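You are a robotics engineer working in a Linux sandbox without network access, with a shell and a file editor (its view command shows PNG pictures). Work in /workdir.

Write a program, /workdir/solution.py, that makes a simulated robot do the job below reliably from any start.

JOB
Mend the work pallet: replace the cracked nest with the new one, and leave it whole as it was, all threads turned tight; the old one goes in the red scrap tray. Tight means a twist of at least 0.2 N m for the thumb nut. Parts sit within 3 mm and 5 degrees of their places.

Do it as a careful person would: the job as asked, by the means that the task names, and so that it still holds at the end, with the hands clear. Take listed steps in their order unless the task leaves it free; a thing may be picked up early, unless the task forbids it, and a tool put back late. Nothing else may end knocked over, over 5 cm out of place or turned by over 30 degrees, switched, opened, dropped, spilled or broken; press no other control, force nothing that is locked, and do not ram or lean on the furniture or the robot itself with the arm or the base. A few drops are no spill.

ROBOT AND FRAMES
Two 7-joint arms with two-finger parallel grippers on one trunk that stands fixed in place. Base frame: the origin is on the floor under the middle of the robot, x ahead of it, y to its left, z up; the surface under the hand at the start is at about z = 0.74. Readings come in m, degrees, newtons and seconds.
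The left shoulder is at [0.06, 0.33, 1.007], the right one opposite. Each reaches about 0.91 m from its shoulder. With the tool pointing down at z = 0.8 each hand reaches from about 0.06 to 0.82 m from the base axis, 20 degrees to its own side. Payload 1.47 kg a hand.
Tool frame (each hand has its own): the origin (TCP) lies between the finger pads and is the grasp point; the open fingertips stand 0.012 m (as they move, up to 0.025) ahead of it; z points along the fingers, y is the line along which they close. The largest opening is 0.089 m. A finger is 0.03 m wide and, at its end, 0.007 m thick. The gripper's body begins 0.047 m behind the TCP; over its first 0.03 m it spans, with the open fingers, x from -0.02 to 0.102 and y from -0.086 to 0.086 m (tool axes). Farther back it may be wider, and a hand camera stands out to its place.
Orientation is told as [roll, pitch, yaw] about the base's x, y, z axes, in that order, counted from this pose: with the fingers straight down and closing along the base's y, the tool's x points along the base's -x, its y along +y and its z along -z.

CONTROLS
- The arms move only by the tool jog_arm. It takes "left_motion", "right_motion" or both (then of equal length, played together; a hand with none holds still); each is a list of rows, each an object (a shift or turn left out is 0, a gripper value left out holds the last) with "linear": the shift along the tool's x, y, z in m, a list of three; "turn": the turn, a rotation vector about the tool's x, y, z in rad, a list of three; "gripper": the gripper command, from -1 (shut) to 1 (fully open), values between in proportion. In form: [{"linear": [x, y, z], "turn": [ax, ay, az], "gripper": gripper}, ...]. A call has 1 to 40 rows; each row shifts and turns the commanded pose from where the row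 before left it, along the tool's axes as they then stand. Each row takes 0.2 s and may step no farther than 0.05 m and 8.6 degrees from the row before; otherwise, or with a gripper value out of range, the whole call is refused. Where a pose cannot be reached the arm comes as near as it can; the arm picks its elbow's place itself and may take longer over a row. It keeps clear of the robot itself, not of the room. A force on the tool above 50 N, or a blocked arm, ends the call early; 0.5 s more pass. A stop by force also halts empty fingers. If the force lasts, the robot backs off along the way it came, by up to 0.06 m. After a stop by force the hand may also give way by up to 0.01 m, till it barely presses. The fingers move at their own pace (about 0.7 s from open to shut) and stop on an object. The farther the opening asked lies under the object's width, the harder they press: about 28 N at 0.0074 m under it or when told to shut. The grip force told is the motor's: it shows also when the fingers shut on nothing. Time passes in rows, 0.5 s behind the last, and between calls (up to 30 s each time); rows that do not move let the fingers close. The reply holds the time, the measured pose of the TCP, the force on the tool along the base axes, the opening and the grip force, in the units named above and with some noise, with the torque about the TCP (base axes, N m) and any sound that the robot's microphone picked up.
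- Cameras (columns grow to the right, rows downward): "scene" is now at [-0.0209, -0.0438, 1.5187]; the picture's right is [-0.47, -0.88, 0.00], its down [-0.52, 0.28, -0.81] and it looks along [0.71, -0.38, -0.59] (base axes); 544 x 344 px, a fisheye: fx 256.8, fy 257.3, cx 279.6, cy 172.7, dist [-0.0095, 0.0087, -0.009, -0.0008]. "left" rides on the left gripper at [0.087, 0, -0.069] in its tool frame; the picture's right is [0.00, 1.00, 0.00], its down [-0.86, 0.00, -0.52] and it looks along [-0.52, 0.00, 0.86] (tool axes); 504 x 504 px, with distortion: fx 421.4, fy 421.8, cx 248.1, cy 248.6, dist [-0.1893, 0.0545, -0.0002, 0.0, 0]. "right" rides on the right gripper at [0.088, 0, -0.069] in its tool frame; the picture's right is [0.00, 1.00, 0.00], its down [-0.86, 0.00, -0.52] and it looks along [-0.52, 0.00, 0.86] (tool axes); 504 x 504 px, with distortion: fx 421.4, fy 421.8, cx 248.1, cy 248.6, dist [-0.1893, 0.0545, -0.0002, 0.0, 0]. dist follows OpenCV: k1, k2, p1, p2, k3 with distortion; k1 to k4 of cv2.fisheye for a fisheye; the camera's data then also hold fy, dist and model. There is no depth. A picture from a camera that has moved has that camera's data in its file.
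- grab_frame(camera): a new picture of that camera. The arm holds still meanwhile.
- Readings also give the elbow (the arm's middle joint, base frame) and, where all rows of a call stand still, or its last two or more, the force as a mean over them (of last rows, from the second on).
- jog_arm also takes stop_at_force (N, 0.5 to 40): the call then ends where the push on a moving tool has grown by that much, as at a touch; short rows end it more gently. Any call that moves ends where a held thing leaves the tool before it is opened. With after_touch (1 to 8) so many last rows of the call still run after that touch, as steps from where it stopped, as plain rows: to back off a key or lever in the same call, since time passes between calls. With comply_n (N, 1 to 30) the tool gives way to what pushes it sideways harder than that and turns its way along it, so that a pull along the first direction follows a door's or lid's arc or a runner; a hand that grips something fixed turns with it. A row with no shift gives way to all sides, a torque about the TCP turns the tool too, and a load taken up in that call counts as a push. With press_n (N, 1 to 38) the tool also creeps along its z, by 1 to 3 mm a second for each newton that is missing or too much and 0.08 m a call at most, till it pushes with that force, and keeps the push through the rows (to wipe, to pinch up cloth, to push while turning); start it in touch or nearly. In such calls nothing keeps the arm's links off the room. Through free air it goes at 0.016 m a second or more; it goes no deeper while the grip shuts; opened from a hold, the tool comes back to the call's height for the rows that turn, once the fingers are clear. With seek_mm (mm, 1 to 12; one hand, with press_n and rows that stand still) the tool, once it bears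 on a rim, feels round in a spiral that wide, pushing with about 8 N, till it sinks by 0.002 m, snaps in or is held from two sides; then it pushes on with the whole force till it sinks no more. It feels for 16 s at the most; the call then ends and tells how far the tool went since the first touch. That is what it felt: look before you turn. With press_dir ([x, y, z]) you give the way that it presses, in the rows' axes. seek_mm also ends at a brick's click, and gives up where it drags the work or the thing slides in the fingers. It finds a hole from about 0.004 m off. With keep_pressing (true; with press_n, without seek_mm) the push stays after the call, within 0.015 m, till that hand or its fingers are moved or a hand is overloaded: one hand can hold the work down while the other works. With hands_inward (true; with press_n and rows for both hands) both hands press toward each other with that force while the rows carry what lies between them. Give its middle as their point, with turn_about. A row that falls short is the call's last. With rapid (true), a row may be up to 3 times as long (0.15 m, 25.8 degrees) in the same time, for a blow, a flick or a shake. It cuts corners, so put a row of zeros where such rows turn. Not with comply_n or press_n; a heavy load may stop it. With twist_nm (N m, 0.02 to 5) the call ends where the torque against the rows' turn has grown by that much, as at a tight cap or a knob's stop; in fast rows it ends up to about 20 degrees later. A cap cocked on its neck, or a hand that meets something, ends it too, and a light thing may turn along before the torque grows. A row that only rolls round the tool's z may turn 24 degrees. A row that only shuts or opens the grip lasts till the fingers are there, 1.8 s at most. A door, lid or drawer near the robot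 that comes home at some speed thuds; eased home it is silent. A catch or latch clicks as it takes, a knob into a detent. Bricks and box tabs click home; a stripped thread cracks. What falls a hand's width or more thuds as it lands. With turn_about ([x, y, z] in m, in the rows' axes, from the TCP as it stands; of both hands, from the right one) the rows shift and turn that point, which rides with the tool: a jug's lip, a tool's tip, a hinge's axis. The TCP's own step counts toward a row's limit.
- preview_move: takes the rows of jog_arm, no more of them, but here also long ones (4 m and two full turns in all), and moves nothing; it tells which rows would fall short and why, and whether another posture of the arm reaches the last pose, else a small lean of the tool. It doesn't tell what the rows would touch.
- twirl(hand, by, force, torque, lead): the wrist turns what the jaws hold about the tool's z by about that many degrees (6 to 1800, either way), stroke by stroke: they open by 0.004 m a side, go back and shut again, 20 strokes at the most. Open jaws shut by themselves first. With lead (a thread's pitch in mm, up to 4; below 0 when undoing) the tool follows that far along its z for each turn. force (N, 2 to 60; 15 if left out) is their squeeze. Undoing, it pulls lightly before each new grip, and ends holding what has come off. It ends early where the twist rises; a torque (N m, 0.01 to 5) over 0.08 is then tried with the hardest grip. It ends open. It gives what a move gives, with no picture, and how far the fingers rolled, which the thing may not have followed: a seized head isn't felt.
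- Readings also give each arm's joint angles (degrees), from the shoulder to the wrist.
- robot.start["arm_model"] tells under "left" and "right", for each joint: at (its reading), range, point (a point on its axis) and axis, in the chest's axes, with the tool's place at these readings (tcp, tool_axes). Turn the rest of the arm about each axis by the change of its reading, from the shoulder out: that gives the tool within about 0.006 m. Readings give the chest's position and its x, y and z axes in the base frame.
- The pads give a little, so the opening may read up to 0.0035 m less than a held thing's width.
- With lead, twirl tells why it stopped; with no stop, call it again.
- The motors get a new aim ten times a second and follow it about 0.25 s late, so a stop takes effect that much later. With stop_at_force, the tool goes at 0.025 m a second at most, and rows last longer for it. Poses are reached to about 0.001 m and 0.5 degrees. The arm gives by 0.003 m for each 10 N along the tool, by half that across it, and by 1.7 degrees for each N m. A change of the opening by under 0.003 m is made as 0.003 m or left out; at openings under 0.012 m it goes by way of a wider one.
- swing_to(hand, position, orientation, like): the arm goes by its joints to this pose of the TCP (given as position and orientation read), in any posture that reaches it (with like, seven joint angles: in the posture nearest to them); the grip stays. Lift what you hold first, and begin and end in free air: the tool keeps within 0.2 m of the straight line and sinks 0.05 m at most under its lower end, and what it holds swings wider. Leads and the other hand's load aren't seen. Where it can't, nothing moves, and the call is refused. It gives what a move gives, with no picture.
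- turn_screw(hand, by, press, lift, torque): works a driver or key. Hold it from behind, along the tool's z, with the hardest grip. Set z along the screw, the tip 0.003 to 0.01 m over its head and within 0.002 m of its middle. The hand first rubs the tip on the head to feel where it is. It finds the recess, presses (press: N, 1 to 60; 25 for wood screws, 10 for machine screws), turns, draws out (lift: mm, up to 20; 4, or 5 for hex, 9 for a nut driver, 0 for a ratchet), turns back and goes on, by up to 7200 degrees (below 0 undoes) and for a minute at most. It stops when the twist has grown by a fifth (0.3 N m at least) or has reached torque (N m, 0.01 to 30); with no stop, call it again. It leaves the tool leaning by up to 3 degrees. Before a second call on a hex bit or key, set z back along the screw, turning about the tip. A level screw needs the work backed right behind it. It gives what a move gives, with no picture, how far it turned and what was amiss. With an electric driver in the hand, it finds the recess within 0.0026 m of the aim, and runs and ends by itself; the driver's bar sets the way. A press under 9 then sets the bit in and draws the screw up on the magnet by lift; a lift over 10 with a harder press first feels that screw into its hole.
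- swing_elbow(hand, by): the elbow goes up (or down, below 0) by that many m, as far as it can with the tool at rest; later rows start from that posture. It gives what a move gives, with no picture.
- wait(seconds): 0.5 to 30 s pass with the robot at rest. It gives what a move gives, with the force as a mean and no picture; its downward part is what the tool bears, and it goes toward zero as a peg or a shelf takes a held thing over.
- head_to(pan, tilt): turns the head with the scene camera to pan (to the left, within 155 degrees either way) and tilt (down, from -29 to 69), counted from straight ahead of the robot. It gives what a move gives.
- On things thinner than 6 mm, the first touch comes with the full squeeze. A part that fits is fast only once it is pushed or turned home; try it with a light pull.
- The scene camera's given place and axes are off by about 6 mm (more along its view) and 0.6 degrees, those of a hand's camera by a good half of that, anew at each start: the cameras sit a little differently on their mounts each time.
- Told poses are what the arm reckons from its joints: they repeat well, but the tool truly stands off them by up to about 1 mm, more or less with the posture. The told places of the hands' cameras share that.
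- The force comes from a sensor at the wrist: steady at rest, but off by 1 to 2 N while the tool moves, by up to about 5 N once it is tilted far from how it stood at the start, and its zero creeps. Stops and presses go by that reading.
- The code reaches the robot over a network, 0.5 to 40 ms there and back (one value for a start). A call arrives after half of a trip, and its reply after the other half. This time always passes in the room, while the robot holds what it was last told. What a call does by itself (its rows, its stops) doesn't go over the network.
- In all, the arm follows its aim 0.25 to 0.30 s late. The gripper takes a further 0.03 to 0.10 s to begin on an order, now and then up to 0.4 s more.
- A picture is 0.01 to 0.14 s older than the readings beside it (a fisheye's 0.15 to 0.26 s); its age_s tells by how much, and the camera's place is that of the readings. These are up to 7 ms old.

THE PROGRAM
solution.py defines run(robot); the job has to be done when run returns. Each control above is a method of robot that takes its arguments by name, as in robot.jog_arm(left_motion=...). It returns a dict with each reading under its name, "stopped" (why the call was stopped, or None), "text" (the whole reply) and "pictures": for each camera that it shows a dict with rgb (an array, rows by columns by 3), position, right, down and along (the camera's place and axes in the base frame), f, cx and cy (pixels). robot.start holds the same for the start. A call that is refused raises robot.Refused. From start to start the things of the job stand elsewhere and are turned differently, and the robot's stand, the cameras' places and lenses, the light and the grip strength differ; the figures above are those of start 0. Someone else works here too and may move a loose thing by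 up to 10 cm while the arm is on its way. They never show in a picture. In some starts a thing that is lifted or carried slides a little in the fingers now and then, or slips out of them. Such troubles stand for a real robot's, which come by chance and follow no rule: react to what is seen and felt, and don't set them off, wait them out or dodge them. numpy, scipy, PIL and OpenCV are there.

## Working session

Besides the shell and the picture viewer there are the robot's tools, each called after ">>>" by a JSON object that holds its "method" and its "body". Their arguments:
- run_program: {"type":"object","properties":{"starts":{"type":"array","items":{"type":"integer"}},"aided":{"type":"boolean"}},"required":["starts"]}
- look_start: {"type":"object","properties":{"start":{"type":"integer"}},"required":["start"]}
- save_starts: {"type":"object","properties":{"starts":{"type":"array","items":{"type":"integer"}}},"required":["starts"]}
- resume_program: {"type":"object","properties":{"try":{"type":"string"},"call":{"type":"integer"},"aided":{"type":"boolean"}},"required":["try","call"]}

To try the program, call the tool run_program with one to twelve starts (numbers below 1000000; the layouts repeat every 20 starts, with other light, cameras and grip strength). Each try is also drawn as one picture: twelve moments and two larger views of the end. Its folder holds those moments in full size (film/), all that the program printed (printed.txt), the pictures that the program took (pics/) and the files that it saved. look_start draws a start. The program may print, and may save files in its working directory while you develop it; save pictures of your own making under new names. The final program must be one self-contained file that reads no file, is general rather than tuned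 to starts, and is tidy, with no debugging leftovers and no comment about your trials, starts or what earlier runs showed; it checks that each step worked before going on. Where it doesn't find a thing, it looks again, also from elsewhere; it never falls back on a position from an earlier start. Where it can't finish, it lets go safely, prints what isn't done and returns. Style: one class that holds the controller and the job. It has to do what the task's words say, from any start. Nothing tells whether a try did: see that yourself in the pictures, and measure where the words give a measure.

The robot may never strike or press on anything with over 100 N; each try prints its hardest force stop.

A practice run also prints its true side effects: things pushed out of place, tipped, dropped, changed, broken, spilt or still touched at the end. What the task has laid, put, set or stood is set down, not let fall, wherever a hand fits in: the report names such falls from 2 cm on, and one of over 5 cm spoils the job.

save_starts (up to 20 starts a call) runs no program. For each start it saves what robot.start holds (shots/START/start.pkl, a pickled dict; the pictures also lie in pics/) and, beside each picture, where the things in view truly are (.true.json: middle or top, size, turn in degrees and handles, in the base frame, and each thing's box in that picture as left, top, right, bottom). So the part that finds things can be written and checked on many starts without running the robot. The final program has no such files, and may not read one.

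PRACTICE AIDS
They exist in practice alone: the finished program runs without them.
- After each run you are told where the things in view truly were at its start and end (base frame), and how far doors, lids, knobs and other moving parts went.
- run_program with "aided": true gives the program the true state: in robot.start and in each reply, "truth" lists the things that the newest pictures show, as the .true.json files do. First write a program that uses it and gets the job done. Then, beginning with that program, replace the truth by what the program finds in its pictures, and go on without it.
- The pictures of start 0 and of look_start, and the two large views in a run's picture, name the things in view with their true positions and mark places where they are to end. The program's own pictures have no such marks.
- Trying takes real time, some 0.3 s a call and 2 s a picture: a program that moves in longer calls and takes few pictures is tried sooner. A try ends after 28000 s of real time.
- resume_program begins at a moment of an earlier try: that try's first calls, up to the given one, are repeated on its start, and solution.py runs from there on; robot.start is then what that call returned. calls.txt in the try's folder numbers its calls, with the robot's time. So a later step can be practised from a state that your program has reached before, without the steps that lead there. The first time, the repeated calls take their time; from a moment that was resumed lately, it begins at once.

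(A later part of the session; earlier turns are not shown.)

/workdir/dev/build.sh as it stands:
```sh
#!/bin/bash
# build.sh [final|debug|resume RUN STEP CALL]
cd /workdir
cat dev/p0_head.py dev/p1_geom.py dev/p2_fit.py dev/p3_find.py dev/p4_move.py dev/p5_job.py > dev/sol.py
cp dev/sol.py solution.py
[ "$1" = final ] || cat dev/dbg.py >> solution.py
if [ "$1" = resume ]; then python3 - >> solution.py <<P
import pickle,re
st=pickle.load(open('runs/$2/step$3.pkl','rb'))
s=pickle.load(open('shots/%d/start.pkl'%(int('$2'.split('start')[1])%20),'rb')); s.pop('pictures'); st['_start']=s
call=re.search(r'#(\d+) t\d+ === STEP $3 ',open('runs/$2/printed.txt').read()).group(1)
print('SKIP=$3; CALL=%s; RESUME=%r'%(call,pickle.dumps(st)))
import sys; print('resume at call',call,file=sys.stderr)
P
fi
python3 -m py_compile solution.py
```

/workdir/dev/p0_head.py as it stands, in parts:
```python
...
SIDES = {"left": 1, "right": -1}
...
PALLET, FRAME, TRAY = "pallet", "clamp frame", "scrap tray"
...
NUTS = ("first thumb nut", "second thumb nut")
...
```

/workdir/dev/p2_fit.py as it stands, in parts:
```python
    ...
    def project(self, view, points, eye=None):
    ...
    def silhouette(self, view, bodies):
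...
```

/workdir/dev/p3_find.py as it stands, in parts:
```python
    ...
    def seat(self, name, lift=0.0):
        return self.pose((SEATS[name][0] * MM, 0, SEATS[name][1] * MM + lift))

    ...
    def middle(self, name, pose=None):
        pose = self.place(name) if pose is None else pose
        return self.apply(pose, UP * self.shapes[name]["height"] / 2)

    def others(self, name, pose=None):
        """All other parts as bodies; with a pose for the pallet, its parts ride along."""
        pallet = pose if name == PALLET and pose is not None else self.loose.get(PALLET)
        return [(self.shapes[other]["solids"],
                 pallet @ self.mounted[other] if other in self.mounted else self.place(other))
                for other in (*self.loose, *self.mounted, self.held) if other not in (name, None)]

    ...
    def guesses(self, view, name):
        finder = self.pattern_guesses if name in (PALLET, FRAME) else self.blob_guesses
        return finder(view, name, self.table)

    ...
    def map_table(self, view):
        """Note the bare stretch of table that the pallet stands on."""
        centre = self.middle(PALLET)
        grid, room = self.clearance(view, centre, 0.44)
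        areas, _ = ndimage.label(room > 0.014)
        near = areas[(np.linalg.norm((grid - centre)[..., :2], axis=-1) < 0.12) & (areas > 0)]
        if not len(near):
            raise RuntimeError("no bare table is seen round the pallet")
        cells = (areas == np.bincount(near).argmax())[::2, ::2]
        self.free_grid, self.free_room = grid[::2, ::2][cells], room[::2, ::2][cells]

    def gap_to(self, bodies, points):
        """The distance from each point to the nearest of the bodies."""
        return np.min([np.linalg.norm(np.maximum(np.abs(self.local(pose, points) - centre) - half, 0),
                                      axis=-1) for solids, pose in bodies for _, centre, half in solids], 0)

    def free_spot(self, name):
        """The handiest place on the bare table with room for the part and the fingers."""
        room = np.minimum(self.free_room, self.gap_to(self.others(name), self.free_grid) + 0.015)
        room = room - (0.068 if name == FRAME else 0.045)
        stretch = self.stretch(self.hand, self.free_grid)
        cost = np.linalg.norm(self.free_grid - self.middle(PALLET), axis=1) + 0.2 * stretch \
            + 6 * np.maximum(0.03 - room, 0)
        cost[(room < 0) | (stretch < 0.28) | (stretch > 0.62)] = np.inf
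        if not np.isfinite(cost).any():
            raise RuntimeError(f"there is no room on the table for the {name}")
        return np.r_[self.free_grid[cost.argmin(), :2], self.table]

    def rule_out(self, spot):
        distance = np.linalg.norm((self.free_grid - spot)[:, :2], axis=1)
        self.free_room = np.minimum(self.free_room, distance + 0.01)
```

```bash
cd /workdir && cat dev/p5_job.py dev/dbg.py
```

```text
    # ----------------------------------------------------------- handling parts

    def grasp_pose(self, name):
        """The tool's pose for holding an upright part from above."""
        place = self.place(name)
        width, height = np.array(GRIPS[name]) * MM
        position = self.apply(place, UP * height) + UP * self.tip(width)
        if name not in NUTS:
            return self.pose(position, self.spin(self.handy(self.heading(place[:, 0]))) @ FINGERS_DOWN)
        turns = [0] if name in self.mounted else [0, 30, -30, 60, -60, 90]
        poses = [self.pose(position, self.spin(self.handy(self.work_yaw() + turn)) @ FINGERS_DOWN)
                 for turn in turns]
        tips = [(x, y, 0.02) for x in (-0.015, 0, 0.015) for y in (-0.03, 0.03)]
        return max(poses, key=lambda pose: min(
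            0.015, self.gap_to(self.others(name), self.apply(pose, tips)).min()))

    def reach_for(self, name):
        """Bring the open fingers round a part, looking at it once more from just above."""
        self.grip((GRIPS[name][0] + 11) * MM)
        for _ in range(TRIES):
            grasp = self.grasp_pose(name)
            self.travel(self.raised(grasp, max(0.025, self.safe_height() - grasp[2, 3])))
            if not self.spot(self.snap(), name):
                self.locate(name)
            elif np.linalg.norm((self.grasp_pose(name) - grasp)[:3, 3]) < 0.008 \
                    and np.allclose(self.grasp_pose(name)[:3, :3], grasp[:3, :3], atol=0.15):
                break
        else:
            raise RuntimeError(f"the {name} does not stay in one place")
        grasp = self.grasp_pose(name)
        self.move(self.raised(grasp, self.shapes[name]["height"] - GRIPS[name][1] * MM + 0.006))
        if self.feel(grasp, 6, 0.005) and self.tool()[2, 3] > grasp[2, 3] + 1.5 * MM:
            raise RuntimeError(f"the fingers met something on the way to the {name}")

    def close_on(self, name):
        self.grip(0)
        if not -3.5 < self.width / MM - GRIPS[name][0] < 1.5:
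            raise RuntimeError(f"the fingers did not close squarely on the {name}")

    def take_up(self, name):
        """Note how the gripped part lies in the fingers, and lift it clear."""
        view = self.snap()
        guess = self.place(name).copy()
        guess[:3, 3] -= view["tool"][:3, 1] * self.local(view["tool"], self.middle(name))[1]
        pose, rating = self.rate(view, name, guess, reaches=(10, 6, 3, 2))
        if rating < 0.4:
            raise RuntimeError(f"the {name} is not seen between the fingers")
        rise = 0.004
        if name in self.mounted:
            rise += SEATS[name][2] * MM - self.mounted.pop(name)[2, 3]
        self.loose.pop(name, None)
        self.held, self.in_hand = name, np.linalg.inv(view["tool"]) @ pose
        self.sight_bias = np.linalg.inv(self.fit_held(view)[0]) @ pose
        if self.feel(self.raised(self.aim[self.hand], rise), 12, 0.004):
            raise RuntimeError(f"the {name} is stuck")

    def pick(self, name):
        self.reach_for(name)
        self.close_on(name)
        self.take_up(name)

    def fit_held(self, view):
        """Fit the held part, which can slide along the pads and swing between them."""
        pads = view["tool"] @ self.pose(UP * (self.tip(self.width) - 0.006))
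        freedom = (5 * MM, 0.3 * MM, 5 * MM, 0, 0.1, 0 if self.held in NUTS else 0.005)
        best = (None, -1.0)
        for slide, sink, swing in ((0, 0, 0), (0, 5, 0), (5, 0, 0), (-5, 0, 0), (0, 2, 0.2),
                                   (0, 2, -0.2), (0, 10, 0), (10, 0, 0), (-10, 0, 0)):
            step = np.array([slide * MM, 0, sink * MM, 0, swing, 0])
            guess = self.nudged(view["tool"] @ self.in_hand, step, pads)
            best = max(best, self.rate(view, self.held, guess, freedom, axes=pads,
                                       reaches=(12, 8, 5, 3, 2)), key=lambda pair: pair[1])
            if best[1] > 0.8:
                break
        return best

    def check_held(self, view):
        pose, rating = self.fit_held(view)
        if rating < 0.45:
            raise RuntimeError(f"the {self.held} is not seen clearly in the fingers")
        self.in_hand = np.linalg.inv(view["tool"]) @ pose @ self.sight_bias

    def tool_for(self, position):
        """The tool's pose that stands the held part upright there, in line with the pallet."""
        up = self.in_hand[:3, 2]
        ahead = np.cross((0, 1, 0), up) if self.held in NUTS else self.in_hand[:3, 0]
        ahead = -ahead * np.sign(ahead[0]) / np.linalg.norm(ahead)
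        rotation = self.spin(self.work_yaw()) @ np.array([ahead, np.cross(up, ahead), up])
        return self.pose(position - rotation @ self.in_hand[:3, 3], rotation)

    def release(self):
        """Open the fingers and rise; gives the place where the part was left."""
        name, pose = self.held, self.place(self.held)
        pose = self.pose(pose[:3, 3], self.spin(self.heading(pose[:, 0])))
        self.held, self.loose[name] = None, pose
        self.grip(self.width + 0.011)
        self.move(self.raised(self.aim[self.hand], 0.035))
        return pose

    def set_down(self, position):
        """Lower the held part on to a surface; tells whether it met that, and nothing higher."""
        self.check_held(self.snap())
        self.move(self.tool_for(position + 0.038 * UP))
        touched = self.feel(self.tool_for(position + 0.004 * UP), 4, 0.005) \
            or self.feel(self.tool_for(position - 0.006 * UP), 3, 0.002)
        return touched and self.place(self.held)[2, 3] < position[2] + 0.004

    def park(self):
        """Stand the held part on a free place of the table."""
        name = self.held
        for _ in range(TRIES):
            spot = self.free_spot(name)
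            self.travel(self.tool_for(spot + 0.045 * UP))
            if self.set_down(spot):
                self.release()[2, 3] = self.table
                if not self.spot(self.snap(), name):
                    self.locate(name)
                return
            self.rule_out(spot)
        raise RuntimeError(f"the {name} could not be set down")

    def put_on_pallet(self, lift=0.0):
        """Guide the held part by sight over its seat, and ease it down on to it."""
        name = self.held
        seat = self.seat(name, lift)
        over = SEATS[name][2] * MM - seat[2, 3] + 0.003

        def target(height, shift=(0, 0)):
            return self.tool_for(self.apply(self.loose[PALLET] @ seat, (*shift, height)))

        def gap():
            return self.tool()[2, 3] - target(0)[2, 3]

        self.travel(target(max(over + 0.006, self.safe_height() - target(0)[2, 3])))
        for shift in np.array([(0, 0), (0, 0), (1, 0), (-1, 0), (0, 1), (0, -1)]) * 1.2 * MM:
            for _ in range(TRIES):
                view = self.snap()
                self.check_held(view)
                if not self.spot(view, PALLET):
                    raise RuntimeError(f"the pallet is not seen under the {name}")
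                error = np.linalg.norm((target(over, shift) - view["tool"])[:2, 3])
                if error < 0.003:
                    break
                self.travel(target(max(over, gap()), shift))
            self.move(target(over, shift), step=0.008)
            if np.linalg.norm((target(over, shift) - self.tool())[:2, 3]) > 0.5 * MM:
                self.move(target(over - MM, shift))
            self.feel(target(-0.002, shift), 4, 0.002)
            for _ in range(2):
                if gap() > 1.2 * MM:
                    wiggle = 12 if name in NUTS else 1.5
                    self.jog([{}] * 3 + self.roll(wiggle, wiggle / 2) + self.roll(-2 * wiggle, wiggle / 2)
                             + self.roll(wiggle, wiggle / 2), press_n=5)
            if gap() < 1.8 * MM:
                break
            self.feel(self.raised(self.aim[self.hand], over + 0.002 - gap()), 12)
        else:
            raise RuntimeError(f"the {name} does not go on to its seat")
        self.release()
        self.mounted[name] = seat
        del self.loose[name]
        if not self.sits_home(self.snap(), name, lift):
            raise RuntimeError(f"the {name} does not sit home")

    def sits_home(self, view, name, lift=0.0):
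        """Whether the view shows the part level and in place on the pallet."""
        if not self.spot(view, PALLET):
            return False
        seat = self.loose[PALLET] @ self.seat(name, lift)
        freedom = (0.3 * MM, 0.3 * MM, 3 * MM, 0, 0, 0) if name in NUTS \
            else (MM, MM, 3 * MM, 0.03, 0.03, 0.05)
        pose, rating = self.rate(view, name, seat, freedom, reaches=(8, 5, 3, 2))
        error = np.linalg.inv(seat) @ pose
        return rating > 0.45 and np.linalg.norm(error[:3, 3]) < 2.5 * MM \
            and Rotation.from_matrix(error[:3, :3]).magnitude() < np.radians(3.5)

    # --------------------------------------------------------------- thumb nuts

    def over_stud(self, name, yaw, tips=52.8 * MM):
        """The tool's pose round a nut on its stud; by default the fingertips just clear the nest."""
        position = self.apply(self.loose[PALLET], (SEATS[name][0] * MM, 0, tips + self.tip(0.028)))
        return self.pose(position, self.spin(yaw) @ FINGERS_DOWN)

    def wind_back(self, name, sense):
        """Rows that open, go back to where a half turn in that sense begins, and grip again."""
        aim, centre = self.aim[self.hand], 50 * SIDES[self.hand]
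        yaw = self.wrap(self.heading(-aim[:, 0]), centre, 360)
        return [self.opening(0.037), *self.rows_between(aim, self.over_stud(name, yaw), 0.01),
                *self.roll(centre - 90 * sense - yaw), {}, self.opening(0.021)]

    def stroke(self, name, sense):
        """Half a turn of a free-running nut: sense 1 undoes it, -1 does it up."""
        quarter = self.roll(90 * sense)
        follow = {"linear": [0.0, 0.0, -sense * PITCH / 2]}
        if self.jog(self.wind_back(name, sense) + quarter + [follow] + quarter) \
                or abs(self.width - 0.0275) > 0.002:
            raise RuntimeError(f"the fingers lost the {name} while turning it")

    def thread_left(self, name):
        """How high the nut was last seen over the frame."""
        return self.mounted[name][2, 3] - self.seat(name)[2, 3]

    def unscrew(self, name):
        """Turn a nut till a light pull shows that it is off its thread, and lift it."""
        for _ in range(TRIES):
            self.reach_for(name)
            if self.thread_left(name) < PITCH:
                self.move(self.over_stud(name, self.work_yaw() - 15))
                self.close_on(name)
                self.jog([{}] + self.roll(30, 6), press_n=6)
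            for _ in range(int(np.ceil(2 * max(THREAD_LENGTH - self.thread_left(name), 0) / PITCH)) + 1):
                self.stroke(name, 1)
            self.mounted[name] = self.seat(name, THREAD_LENGTH)
            self.reach_for(name)
            self.close_on(name)
            start, before = self.aim[self.hand], self.wrench()[0]
            self.jog(self.roll(10, 5) + [{"linear": [0.0, 0.0, -1.2 * MM]}] * 2)
            if before - self.wrench()[0] < 2.5:
                self.mounted[name][2, 3] += self.tool()[2, 3] - start[2, 3]
                return self.take_up(name)
            self.feel(self.raised(self.aim[self.hand], -2.4 * MM), 10)
        raise RuntimeError(f"the {name} does not come off")

    def run_down(self, name):
        """Start a nut on its thread and spin it down till it bears on the frame."""
        for _ in range(TRIES):
            self.reach_for(name)
            height = self.thread_left(name)
            if height < 1.6 * PITCH:
                break
            strokes = int(2 * height / PITCH - 1.5)
            self.jog(self.wind_back(name, -1))
            if self.jog([{}] + self.roll(-180, 15), press_n=4, twist_nm=0.15):
                self.jog(self.roll(20, 8))
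                continue
            for _ in range(strokes - 1):
                self.stroke(name, -1)
            self.mounted[name][2, 3] -= strokes * PITCH / 2
        else:
            raise RuntimeError(f"the {name} does not take its thread")
        for _ in range(8):
            self.jog(self.wind_back(name, -1))
            if self.jog(self.roll(-180, 7), twist_nm=0.11):
                break
        self.mounted[name] = self.seat(name)

    def tighten(self, name):
        """Twist a seated nut tight, leaning on it so that the pallet cannot turn along."""
        best = 0.0
        for lead in (18, 8, 13, 18):
            self.reach_for(name)
            if self.thread_left(name) > 1.2 * MM:
                raise RuntimeError(f"the {name} is not down on the frame")
            self.move(self.over_stud(name, self.work_yaw() + lead, 51.5 * MM))
            zero = np.mean([self.wrench()[1] for _ in range(3)])
            self.close_on(name)
            self.jog([{}] * 2, press_n=7, keep_pressing=True)
            twists = [0.0]
            while len(twists) < 16 and best < TWIST_AIMED:
                self.jog(self.roll(-2.5), press_n=7, keep_pressing=True)
                twists.append(self.reading[f"{self.hand}_moment"][2] - zero)
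                best = max(best, np.mean(twists[-2:]))
            self.grip(0.039)
            if best >= TWIST_AIMED:
                break
        if best < 1.1 * TWIST_NEEDED:
            raise RuntimeError(f"the {name} took only {best:.2f} N m")
        print(f"The {name} is tight at {best:.2f} N m.")

    # ------------------------------------------------------------------ the job

    def survey(self):
        """Find the pallet, the new nest, the tray and the bare table with the head camera."""
        self.rest()
        wanted = (PALLET, NEW_NEST, TRAY)
        for pan, tilt in ((0, 58), (25, 55), (-25, 55), (0, 42)):
            self.reading.update(self.robot.head_to(pan=pan, tilt=tilt))
            self.reading.update(self.robot.wait(seconds=0.5))
            view = self.snap("scene")
            for name in wanted:
                found = [] if name in self.loose else [
                    guess for guess in self.guesses(view, name)
                    if min(self.stretch(hand, guess[:3, 3]) for hand in SIDES) < 0.75]
                if found:
                    self.loose[name] = found[0]
                    if name == PALLET:
                        self.map_table(view)
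            if all(name in self.loose for name in wanted):
                self.mounted = {name: self.seat(name) for name in (OLD_NEST, FRAME, *NUTS)}
                return self.use_hand_for(PALLET, NEW_NEST)
        raise RuntimeError("not found: " + ", ".join(set(wanted) - set(self.loose)))

    def take_off(self, name):
        """Take a nut or the frame off the pallet and stand it on the table."""
        self.use_hand_for(PALLET)
        if name not in self.mounted:
            return self.locate(name)
        if name in NUTS:
            self.unscrew(name)
        else:
            self.pick(name)
        self.park()

    def in_tray(self, name):
        x, y, _ = self.local(self.loose[TRAY], self.middle(name))
        return abs(x) < 0.055 and abs(y) < 0.04

    def scrap(self, name):
        self.use_hand_for(name, TRAY)
        self.locate(TRAY)
        self.pick(name)
        for _ in range(TRIES):
            floor = self.apply(self.loose[TRAY], 4 * MM * UP)
            self.travel(self.tool_for(floor + 0.05 * UP))
            if not self.spot(self.snap(), TRAY):
                break
            if np.linalg.norm((self.middle(TRAY) - floor)[:2]) < 0.012:
                if not self.set_down(floor):
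                    break
                self.release()
                if self.spot(self.snap(), name) and self.in_tray(name):
                    return
                break
        raise RuntimeError(f"the {name} did not get into the tray")

    def put_on(self, name):
        self.use_hand_for(name, PALLET)
        self.pick(name)
        self.put_on_pallet(THREAD_LENGTH if name in NUTS else 0.0)

    def screw_on(self, name):
        if name not in self.mounted:
            self.put_on(name)
        self.run_down(name)
        self.tighten(name)

    def inspect(self):
        view = self.look(self.middle(PALLET), 0.2, self.wrap(self.work_yaw() - 90, 20 * SIDES[self.hand]))
        for name in (NEW_NEST, FRAME, *NUTS):
            if not self.sits_home(view, name):
                raise RuntimeError(f"the {name} is not seen in its place")

    def make_safe(self):
        """After a mishap: set down what is held, open the fingers and lift them clear."""
        if self.held:
            self.park()
        self.grip(min(max(self.width, 0.03) + 0.011, FULL_OPENING))
        if PALLET in self.loose:
            aim = self.aim[self.hand]
            self.move(self.raised(aim, max(0.0, self.safe_height() - aim[2, 3])))

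    def attempt(self, step, *arguments):
        """Do one step of the job, going at it afresh after a mishap; tells whether it got done."""
        for earlier in range(TRIES):
            try:
                if earlier:
                    self.make_safe()
                    if self.hand in self.felt_table:
                        self.locate(PALLET)
                step(*arguments)
                return True
            except (RuntimeError, self.robot.Refused) as mishap:
                print(f"Mishap: {mishap}.")
        return False

    def run(self):
        steps = [("find the parts", self.survey),
                 *((f"take off the {name}", self.take_off, name) for name in (*NUTS, FRAME)),
                 (f"put the {OLD_NEST} in the {TRAY}", self.scrap, OLD_NEST),
                 *((f"fit the {name}", self.put_on, name) for name in (NEW_NEST, FRAME)),
                 *((f"screw the {name} tight", self.screw_on, name) for name in NUTS),
                 ("check the pallet", self.inspect)]
        while steps and self.attempt(*steps[0][1:]):
            steps.pop(0)
        try:
            self.make_safe()
            self.rest()
        except (RuntimeError, self.robot.Refused) as mishap:
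            print(f"Mishap: {mishap}.")
        print("Not done: " + "; ".join(step[0] for step in steps) if steps else "The pallet is mended.")


def run(robot):
    PalletMender(robot).run()


# ------------------------------ development wrapper
import pickle, time, copy
def show(P): return str(np.round(P[:3,3]*1000,1).tolist())+str(np.round(Rotation.from_matrix(P[:3,:3]).as_euler('xyz',degrees=True),1).tolist())
STATE=('hand','aim','mount','mount_error','felt_table','loose','mounted','held','in_hand','sight_bias','free_grid','free_room')
class Proxy:
    def __init__(s,r): s.r=r; s.n=0; s.start=r.start; s.Refused=r.Refused; s.truth=None; s.pic=None
    def __getattr__(s,k):
        f=getattr(s.r,k)
        def g(**a):
            rep=f(**a); s.n+=1
            if rep.get('truth'): s.truth=rep['truth']
            if k=='grab_frame': s.pic=rep['pictures']
            ex={k2:v for k2,v in rep.items() if k2 not in s.start and not any(w in k2 for w in('allow','taken','truth','mean force','stopped','still press'))}
            if ex or (rep['stopped'] and 'as much as was asked' not in rep['stopped']): print(f'  #{s.n}',k,str(rep['stopped'])[:110],str(ex)[:260])
            return rep
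        return g
class Debug(PalletMender):
    def log(s,*a): print(f"#{s.robot.n} t{s.reading['clock']:.0f}",*a)
    def state(s): return {k:copy.deepcopy(v) for k,v in s.__dict__.items() if k not in('robot','reading','shapes')}
    def true(s,name):
        key={PALLET:'number',TRAY:'tray',NUTS[0]:'thumb',NUTS[1]:'thumb'}.get(name,name)
        return [(o['centre'][:2],o['foot_top_z'][0],o['yaw'],o['tilt']) for o in s.robot.truth or [] if key in o['name'] and 'centre' in o] or ''
    def snap(s,camera=None):
        v=super().snap(camera)
        pickle.dump(dict(camera=v['camera'],pictures=s.robot.pic,state=s.state(),reading={k:x for k,x in s.reading.items() if k not in('pictures',)},truth=s.robot.truth),open(f'v{s.robot.n:03d}.pkl','wb'))
        return v
    def rate(s,view,name,*a,**k):
        r=super().rate(view,name,*a,**k); s.__dict__.setdefault('rs',[]).append(round(float(r[1]),2)); s.lastfit=r[0]; return r
    def pop(s): r=s.__dict__.get('rs',[]); s.rs=[]; return r
    def spot(s,view,name):
        r=super().spot(view,name); s.log('spot',name,r,s.pop(),show(s.mounted.get(name,s.place(name))),s.true(name)); return r
    def check_held(s,view):
        try: return super().check_held(view)
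        finally: s.log('held',s.held,s.pop(),show(s.in_hand),s.true(s.held))
    def take_up(s,name,*a):
        super().take_up(name,*a); s.log('took',name,s.pop(),show(s.in_hand),'bias',show(s.sight_bias),'w',s.width)
    def sits_home(s,view,name,lift=0.0):
        r=super().sits_home(view,name,lift); s.log('home',name,r,s.pop(),show(np.linalg.inv(s.loose[PALLET]@s.seat(name,lift))@s.lastfit),s.true(name)); return r
    def calibrate(s):
        super().calibrate(); s.log('calibrated',s.hand,show(s.mount_error[s.hand]),s.table,s.pop(),show(s.loose[PALLET]))
    def feel(s,target,force,step=0.003):
        r=super().feel(target,force,step)
        if r: s.log('  touch',np.round((s.tool()-target)[:3,3]*1000,1))
        return r
    def jog(s,rows,**o):
        r=super().jog(rows,**o); h=s.hand; R=s.reading
        if 'press_n' in o or 'twist_nm' in o: s.log('  jog',len(rows),list(o.values()),r,R[h+'_position'],R[h+'_orientation'][2],'F',R[h+'_contact_force'],'Mz',R[h+'_moment'][2],'w',s.width)
        return r
    def wrench(s):
        r=super().wrench(); s.log('  wrench',r); return r
    def attempt(s,step,*a):
        s.stepno=getattr(s,'stepno',-1)+1
        if s.stepno<SKIP: return True
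        s.log('=== STEP',s.stepno,step.__name__,a,'cpu',round(time.process_time(),1)); pickle.dump(s.state(),open(f'step{s.stepno}.pkl','wb'))
        return super().attempt(step,*a)
SKIP=0; RESUME=None; CALL=0
def run(robot):
    d=Debug(Proxy(robot)) if RESUME is None else Debug.__new__(Debug)
    if RESUME is not None:
        d.robot=Proxy(robot); d.robot.n=CALL; d.reading=dict(robot.start); d.shapes={n:d.build(**x) for n,x in DRAWINGS.items()}
        st=pickle.loads(RESUME); d.robot.start=dict(st.pop('_start'),**robot.start); d.reading=dict(d.robot.start); d.__dict__.update(st); d.stepno=-1
    d.run()
```

```bash
cd /workdir && cat dev/off.py dev/t5.py dev/mont.py; ls runs; ls runs/010_start13 | head -50
```

```text
import sys,pickle,json,time
sys.path.insert(0,'/workdir/dev')
from sol import *
def show(P): return str(np.round(P[:3,3]*1000,1).tolist())+str(np.round(Rotation.from_matrix(P[:3,:3]).as_euler('xyz',degrees=True),1).tolist())
class Fake:
    def __init__(s,start): s.start=start; s.pictures=start['pictures']
    def grab_frame(s,camera): return dict(pictures=s.pictures)
def at_start(i): return PalletMender(Fake(pickle.load(open(f'/workdir/shots/{i}/start.pkl','rb'))))
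def load(run,n):
    import glob
    d=pickle.load(open(glob.glob(f'/workdir/runs/{run:03d}_*')[0]+f'/v{n:03d}.pkl','rb'))
    m=at_start(0); m.__dict__.update(d['state']); m.reading=d['reading']; m.robot.pictures=d['pictures']; m.truth=d['truth']
    return m,m.snap(d['camera'])
def draw(m,v,items,S=2):
    im=cv2.resize(v['rgb'][...,::-1],None,fx=S,fy=S,interpolation=cv2.INTER_CUBIC); im=(255*(im/255.)**0.8).astype(np.uint8)
    for kind,pose in items:
        pts,found,n,w=m.match_edges(v,kind,pose,m.others(kind,pose),2); px=m.project(v,m.apply(pose,pts))
        for a,b,ww in zip(px,found,w):
            ok=np.linalg.norm(a-b)<1.3 and ww>0
            cv2.circle(im,tuple(np.round(((a+.5)*S-.5)*4).astype(int)),4,(0,255,0) if ok else (0,0,255),-1,shift=2)
    return im
from off import *
ims=[]
for i in range(20):
    m=at_start(i); v=m.snap('scene'); T={o['name']:o for o in json.load(open(f'/workdir/shots/{i}/pics/000_scene.true.json'))['things'] if 'centre' in o}
    out=[]; t=time.time()
    for n,k in((PALLET,'number four pallet'),(NEW_NEST,'new nest'),(TRAY,'red scrap tray')):
        g=m.guesses(v,n)
        if not g: out.append('NONE'); continue
        m.loose[n]=g[0]; out.append((np.round((g[0][:2,3]-T[k]['centre'][:2])*1000).tolist(),round(m.wrap(m.heading(g[0][:,0])-T[k]['yaw']))))
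    m.map_table(v); im=v['rgb'][...,::-1].copy()
    for p,r in zip(m.project(v,m.free_grid),m.free_room):
        if r>0.045: cv2.circle(im,tuple(p.astype(int)),0,(0,200,0))
    for n in(*NUTS,FRAME):
        try: m.loose[n]=m.pose(m.free_spot(n),m.loose[PALLET][:3,:3]); im[m.silhouette(v,[(m.shapes[n]['solids'],m.loose[n])])]=(255,0,255)
        except RuntimeError as e: out.append(e)
    print(i,out,round(time.time()-t,1)); ims.append(im[30:300,70:470])
cv2.imwrite('/workdir/pics/m.png',np.vstack([np.hstack(ims[k:k+5]) for k in range(0,20,5)]))
import sys
from PIL import Image, ImageDraw
out=sys.argv[1]; cols=int(sys.argv[2]); fs=sys.argv[3:]
ims=[Image.open(f).convert('RGB') for f in fs]
w=max(i.width for i in ims); h=max(i.height for i in ims)
W=Image.new('RGB',(w*cols,h*((len(ims)+cols-1)//cols)))
for k,(i,f) in enumerate(zip(ims,fs)):
    ImageDraw.Draw(i).text((3,3),'/'.join(f.split('/')[-2:]),fill=(255,0,0))
    W.paste(i,((k%cols)*w,(k//cols)*h))
W.save(out)
002_start13
003_start13
004_start13
005_start13
006_start13
007_start13
008_start13
009_start13
010_start13
cal0.pkl
cal0.png
cal1.pkl
cal1.png
cal2.pkl
cal2.png
cal3.pkl
cal3.png
cal4.pkl
cal4.png
cal5.pkl
cal5.png
calls.txt
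empty.pkl
empty.png
empty2.pkl
empty2.png
empty3.pkl
empty3.png
film
film.png
frame_at.pkl
frame_at.png
frame_carry.pkl
frame_carry.png
frame_held.pkl
frame_held.png
frame_lift.pkl
frame_lift.png
frame_parked.pkl
frame_parked.png
frame_parked1.pkl
frame_parked1.png
frame_parked2.pkl
frame_parked2.png
frame_parked3.pkl
frame_parked3.png
new_above.pkl
new_above.png
new_held.pkl
new_held.png
new_look.pkl
new_look.png
new_over.pkl
new_over.png
new_over2.pkl
new_over2.png
noframe.pkl
noframe.png
noframe2.pkl
```

```bash
cd /workdir && python3 - <<'P'
import re
p='dev/p3_find.py'; s=open(p).read()
a=s.index("        cells = (areas == np.bincount(near)"); b=s.index("    def gap_to")
s=s[:a]+'''        self.free_grid = grid
        self.free_room = room * (areas == np.bincount(near).argmax())

'''+s[b:]
a=s.index("    def free_spot")
s=s[:a]+'''    def free_spot(self, name):
        """The handiest place on the bare table with room for the part and the fingers."""
        grid = self.free_grid
        room = np.minimum(self.free_room, self.gap_to(self.others(name), grid)) - 0.04
        if name == FRAME:
            end = self.loose[PALLET][1::-1, 0] * 0.042 / (grid[0, 1, 0] - grid[0, 0, 0])
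            room = np.min([ndimage.shift(room, side * end, order=0, cval=-1) for side in (-1, 0, 1)], 0)
        stretch = self.stretch(self.hand, grid)
        cost = np.linalg.norm(grid - self.middle(PALLET), axis=-1) + 0.2 * stretch \\
            + 6 * np.maximum(0.025 - room, 0)
        cost[(room < 0) | (stretch < 0.28) | (stretch > 0.62)] = np.inf
        if not np.isfinite(cost).any():
            raise RuntimeError(f"there is no room on the table for the {name}")
        return np.r_[grid.reshape(-1, 3)[cost.argmin(), :2], self.table]

    def rule_out(self, spot):
        distance = np.linalg.norm((self.free_grid - spot)[..., :2], axis=-1)
        self.free_room = np.minimum(self.free_room, distance)
'''
open(p,'w').write(s)
p='dev/p5_job.py'; s=open(p).read()
s=s.replace('''                    if min(self.stretch(hand, guess[:3, 3]) for hand in SIDES) < 0.75]
''','''                    if min(self.stretch(hand, guess[:3, 3]) for hand in SIDES) < 0.75
                    and (name != PALLET or self.bears_nuts(view, guess))]
''')
s=s.replace('''    def survey(self):''','''    def bears_nuts(self, view, pallet):
        masks = [self.silhouette(view, [(self.shapes[name]["solids"], pallet @ self.seat(name))])
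                 for name in NUTS]
        return all((view["colour"][NUTS[0]] & mask).sum() > 0.1 * mask.sum() for mask in masks)

    def survey(self):''')
open(p,'w').write(s)
p='dev/t5.py'; s=open(p).read()
s=s.replace("g=m.guesses(v,n)","g=[x for x in m.guesses(v,n) if n!=PALLET or m.bears_nuts(v,x)]").replace("zip(m.project(v,m.free_grid),m.free_room)","zip(m.project(v,m.free_grid[::2,::2].reshape(-1,3)),m.free_room[::2,::2].ravel())")
open(p,'w').write(s)
P
dev/build.sh debug && cd dev && python3 t5.py
```

```text
0 [([16.0, 6.0], 0), ([19.0, 13.0], 10), ([21.0, 3.0], 0)] 0.4
1 [([2.0, 4.0], 1), ([3.0, 8.0], 3), ([12.0, 3.0], 0)] 0.4
2 [([5.0, -4.0], -1), ([10.0, 2.0], -6), ([5.0, -7.0], 0)] 0.4
3 [([19.0, 7.0], 2), ([17.0, 7.0], -6), ([25.0, 6.0], 0)] 0.4
4 [([1.0, -18.0], 0), ([10.0, -12.0], 2), ([10.0, -15.0], 1)] 0.4
5 [([9.0, 1.0], 0), ([16.0, 5.0], 6), ([18.0, 1.0], 0)] 0.4
6 [([-9.0, 8.0], 0), ([-11.0, 5.0], -13), ([-8.0, 9.0], 0)] 0.4
7 [([5.0, 6.0], 0), ([11.0, 7.0], 0), ([14.0, 7.0], 0)] 0.4
8 [([-16.0, 3.0], 0), ([-13.0, 3.0], 0), ([-10.0, 3.0], 0)] 0.4
9 [([-2.0, 1.0], -1), ([-2.0, -2.0], -3), ([-0.0, -2.0], 0)] 0.4
10 [([-8.0, -9.0], -1), ([-0.0, -8.0], 6), ([-1.0, -12.0], 0)] 0.4
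11 [([2.0, 13.0], 0), ([5.0, 11.0], 5), ([8.0, 11.0], 0)] 0.4
12 [([-12.0, 1.0], 0), ([-7.0, 7.0], -2), ([-5.0, 11.0], -5)] 0.4
13 [([-3.0, 6.0], -2), ([4.0, 11.0], 1), ([-1.0, 6.0], 0)] 0.4
14 [([-6.0, 7.0], 0), ([-4.0, 5.0], 9), ([4.0, 7.0], 0)] 0.4
15 [([-17.0, 4.0], 1), ([-6.0, 2.0], -10), ([-7.0, 12.0], 0)] 0.4
16 [([3.0, 1.0], 0), ([3.0, 1.0], 6), ([5.0, 3.0], 0)] 0.4
17 [([6.0, 6.0], 0), ([10.0, 11.0], -2), ([14.0, 3.0], 0)] 0.4
18 [([5.0, 4.0], 1), ([7.0, 9.0], -6), ([15.0, 11.0], -4)] 0.4
19 [([1.0, -11.0], -1), ([5.0, -6.0], -2), ([12.0, -13.0], 0)] 0.4
```

View /workdir/pics/m.png

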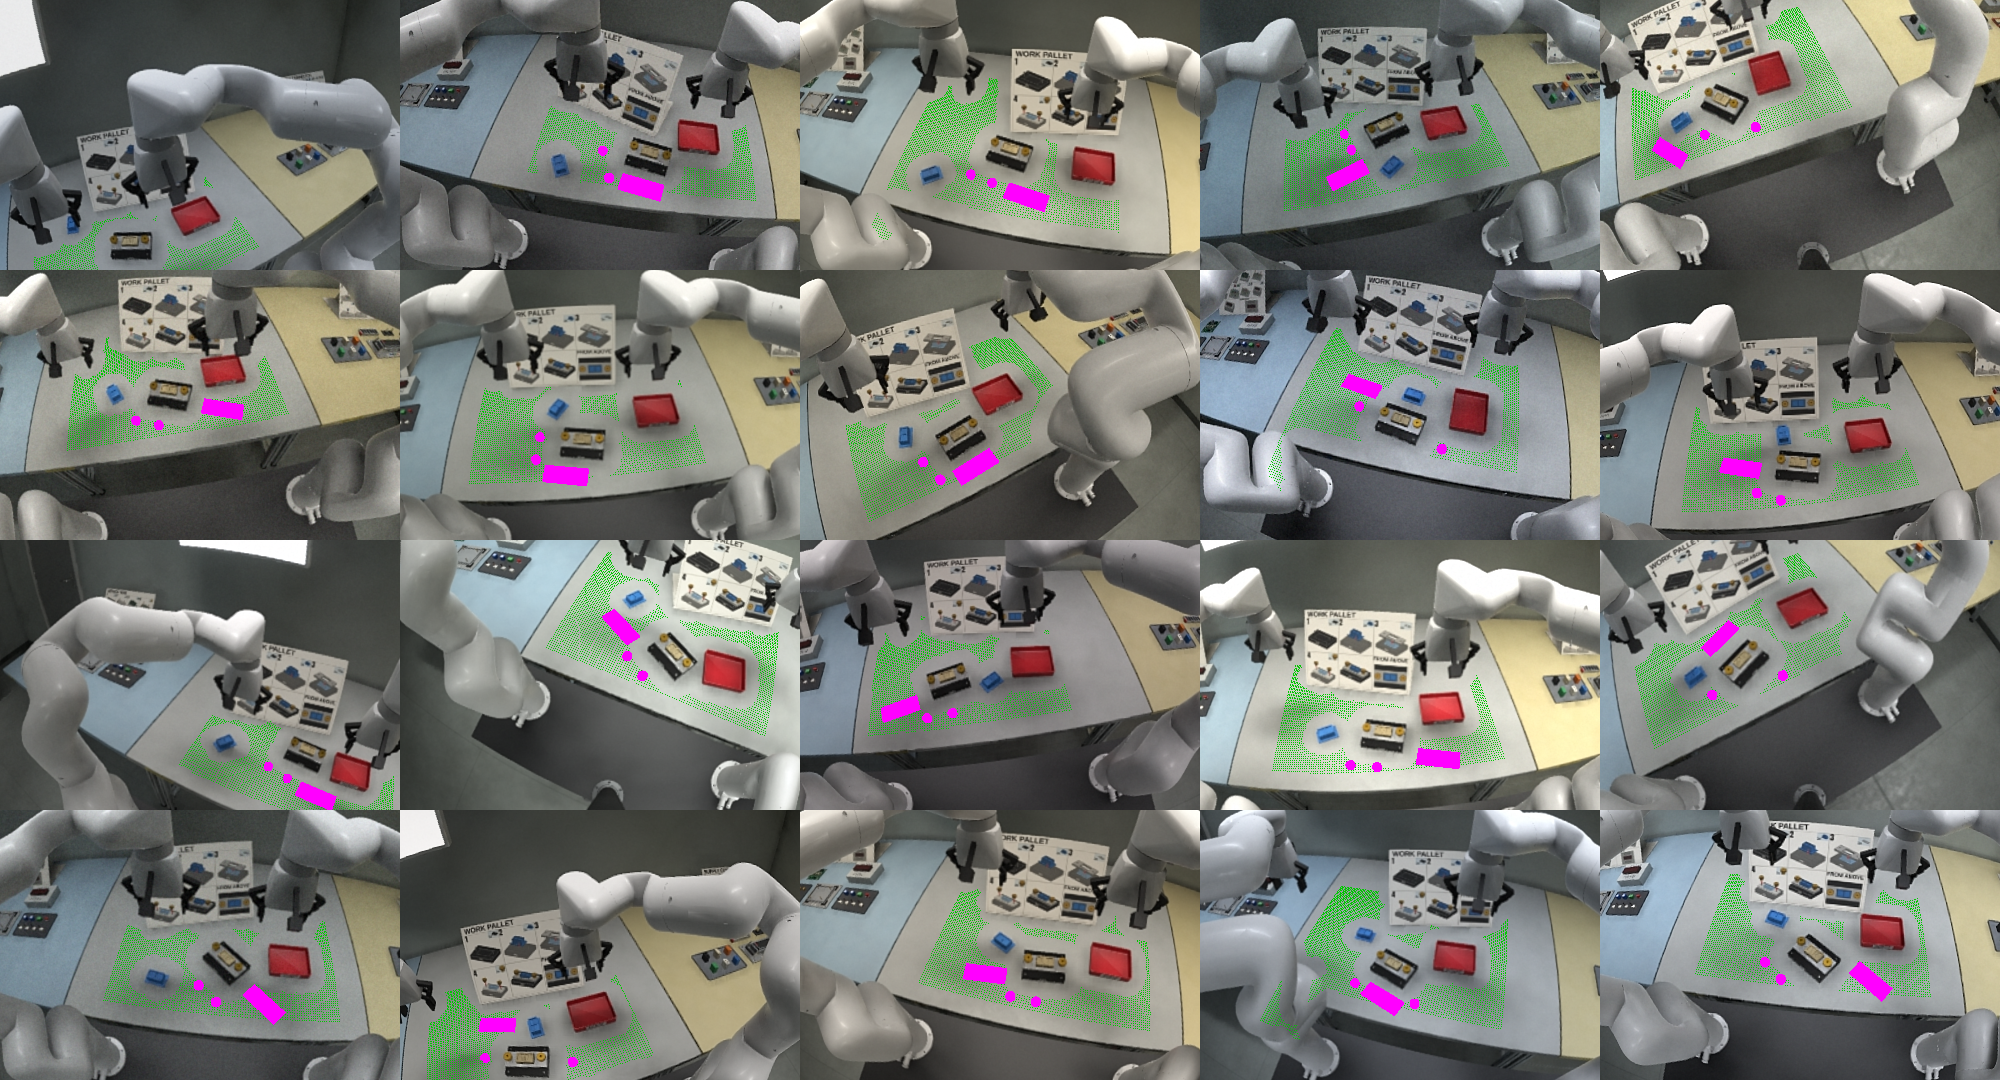

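```bash
cd /workdir && python3 - <<'P'
p='dev/p3_find.py'; s=open(p).read()
s=s.replace('''        cost = np.linalg.norm(grid - self.middle(PALLET), axis=-1) + 0.2 * stretch \\
            + 6 * np.maximum(0.025 - room, 0)
''','''        offset = grid - self.middle(PALLET)
        cost = np.linalg.norm(offset, axis=-1) + np.maximum(offset[..., 0], 0) + 0.2 * stretch \\
            + 6 * np.maximum(0.025 - room, 0)
''')
open(p,'w').write(s)
P
dev/build.sh debug
```

```text
(no output)
```

>>> {"method": "run_program", "body": {"starts": [13], "aided": true}}

```text
start 13: the program ran to its end; ended at 457 s after 239 calls; force stops 0; side effects: p4 nest worn is still touched; p4 leaflet is still touched; picture: runs/011_start13/film.png
truly, at the start (base frame, m): number four pallet middle [0.414, 0.028, 0.763], turned -102.0 degrees; new nest middle [0.434, 0.225, 0.755], turned 109.0 degrees; clamp frame middle [0.414, 0.028, 0.77], turned -102.0 degrees; thumb nut middle [0.425, 0.08, 0.787], turned -102.0 degrees; thumb nut middle [0.402, -0.025, 0.787], turned -102.0 degrees; cracked nest middle [0.414, 0.028, 0.775], turned -102.0 degrees; red scrap tray top [0.51, -0.18, 0.744], turned -90.0 degrees; red scrap tray middle [0.51, -0.18, 0.755], turned -90.0 degrees; pallet leaflet middle [0.721, 0.114, 0.873], turned -101.0 degrees
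truly, at the end (base frame, m): number four pallet middle [0.415, 0.028, 0.763], turned -102.0 degrees; new nest middle [0.434, 0.225, 0.755], turned 109.0 degrees; clamp frame middle [0.356, -0.148, 0.745], turned -102.0 degrees; thumb nut middle [0.299, 0.067, 0.752], turned -72.0 degrees; thumb nut middle [0.308, 0.139, 0.752], turned -72.0 degrees; cracked nest middle [0.652, -0.146, 0.797], turned -102.0 degrees; red scrap tray top [0.51, -0.18, 0.744], turned -90.0 degrees; red scrap tray middle [0.51, -0.18, 0.755], turned -90.0 degrees; pallet leaflet middle [0.724, 0.114, 0.873], turned -100.0 degrees
1, -0.9] [([0.546, -0.023], 0.776, -102.0, 6)]
#185 t358   touch [ 0.2 -0.1  3.5]
#187 t363 held cracked nest [0.93] [-3.7, -0.2, 31.2][-179.7, -7.1, -0.9] [([0.293, 0.206], 0.778, -102.0, 6)]
#189 t366   touch [0.  0.2 3.8]
Mishap: the cracked nest could not be set down.
#191 t372 held cracked nest [0.94] [-3.7, -0.1, 31.2][-179.8, -7.2, -0.9] [([0.342, -0.343], 0.779, -102.0, 6)]
#193 t375   touch [1.1 0.  3.7]
#195 t382 held cracked nest [0.93] [-3.8, -0.2, 31.3][-179.8, -7.2, -0.8] [([0.557, 0.034], 0.776, -102.0, 6)]
#197 t385   touch [ 0.8 -0.4  3.4]
#199 t390 held cracked nest [0.93] [-3.8, -0.2, 31.3][-179.8, -7.2, -0.8] [([0.385, -0.261], 0.779, -102.0, 6)]
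#201 t393   touch [-0.3  0.8  3.5]
#203 t396 held cracked nest [0.92] [-3.8, -0.1, 31.3][-179.8, -7.4, -0.8] [([0.454, -0.339], 0.778, -102.0, 6)]
#205 t399   touch [0.  0.7 3.7]
#207 t405 held cracked nest [0.91] [-3.8, -0.2, 31.3][-179.8, -7.5, -0.8] [([0.295, 0.247], 0.78, -102.0, 6)]
#209 t408   touch [1.6 0.1 3.1]
Mishap: the cracked nest could not be set down.
#211 t415 held cracked nest [0.95] [-3.8, -0.1, 31.2][-179.8, -7.6, -1.0] [([0.393, -0.359], 0.775, -102.0, 6)]
#213 t418   touch [-0.2  0.4  3.8]
#215 t421 held cracked nest [0.94] [-3.8, -0.1, 31.2][-179.9, -7.6, -1.0] [([0.517, -0.339], 0.776, -102.0, 6)]
#217 t424   touch [ 0.1 -0.8  3.9]
#219 t426 held cracked nest [0.92] [-3.8, -0.1, 31.2][-179.9, -7.6, -0.9] [([0.581, -0.337], 0.777, -102.0, 6)]
#221 t429   touch [0.4 0.6 4.1]
#223 t432 held cracked nest [0.85] [-3.6, 0.1, 30.1][-179.9, -8.5, -1.1] [([0.485, -0.366], 0.777, -103.0, 6)]
#225 t435   touch [-0.   0.1  5. ]
#227 t439 held cracked nest [0.95] [-3.7, -0.0, 31.0][-180.0, -7.8, -1.0] [([0.665, -0.194], 0.775, -103.0, 7)]
#229 t442   touch [-0.   0.1  4.1]
Mishap: the cracked nest could not be set down.
#231 t445 held cracked nest [0.97] [-3.8, -0.1, 31.1][180.0, -7.8, -0.9] [([0.64, -0.306], 0.777, -103.0, 6)]
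#233 t448   touch [-0.8 -0.5  4.1]
#235 t450 held cracked nest [0.95] [-3.7, -0.0, 31.1][180.0, -7.9, -1.0] [([0.55, -0.314], 0.777, -102.0, 6)]
#237 t454   touch [0.9 0.1 4. ]
#239 t457 held cracked nest [0.3, 0.3, 0.21, 0.14, 0.31, 0.2, 0.21, 0.17, 0.16] [-3.7, -0.0, 31.1][180.0, -7.9, -1.0] [([0.652, -0.146], 0.777, -102.0, 6)]
Mishap: the cracked nest is not seen clearly in the fingers.
Not done: put the cracked nest in the scrap tray; fit the new nest; fit the clamp frame; screw the first thumb nut tight; screw the second thumb nut tight; check the pallet
```

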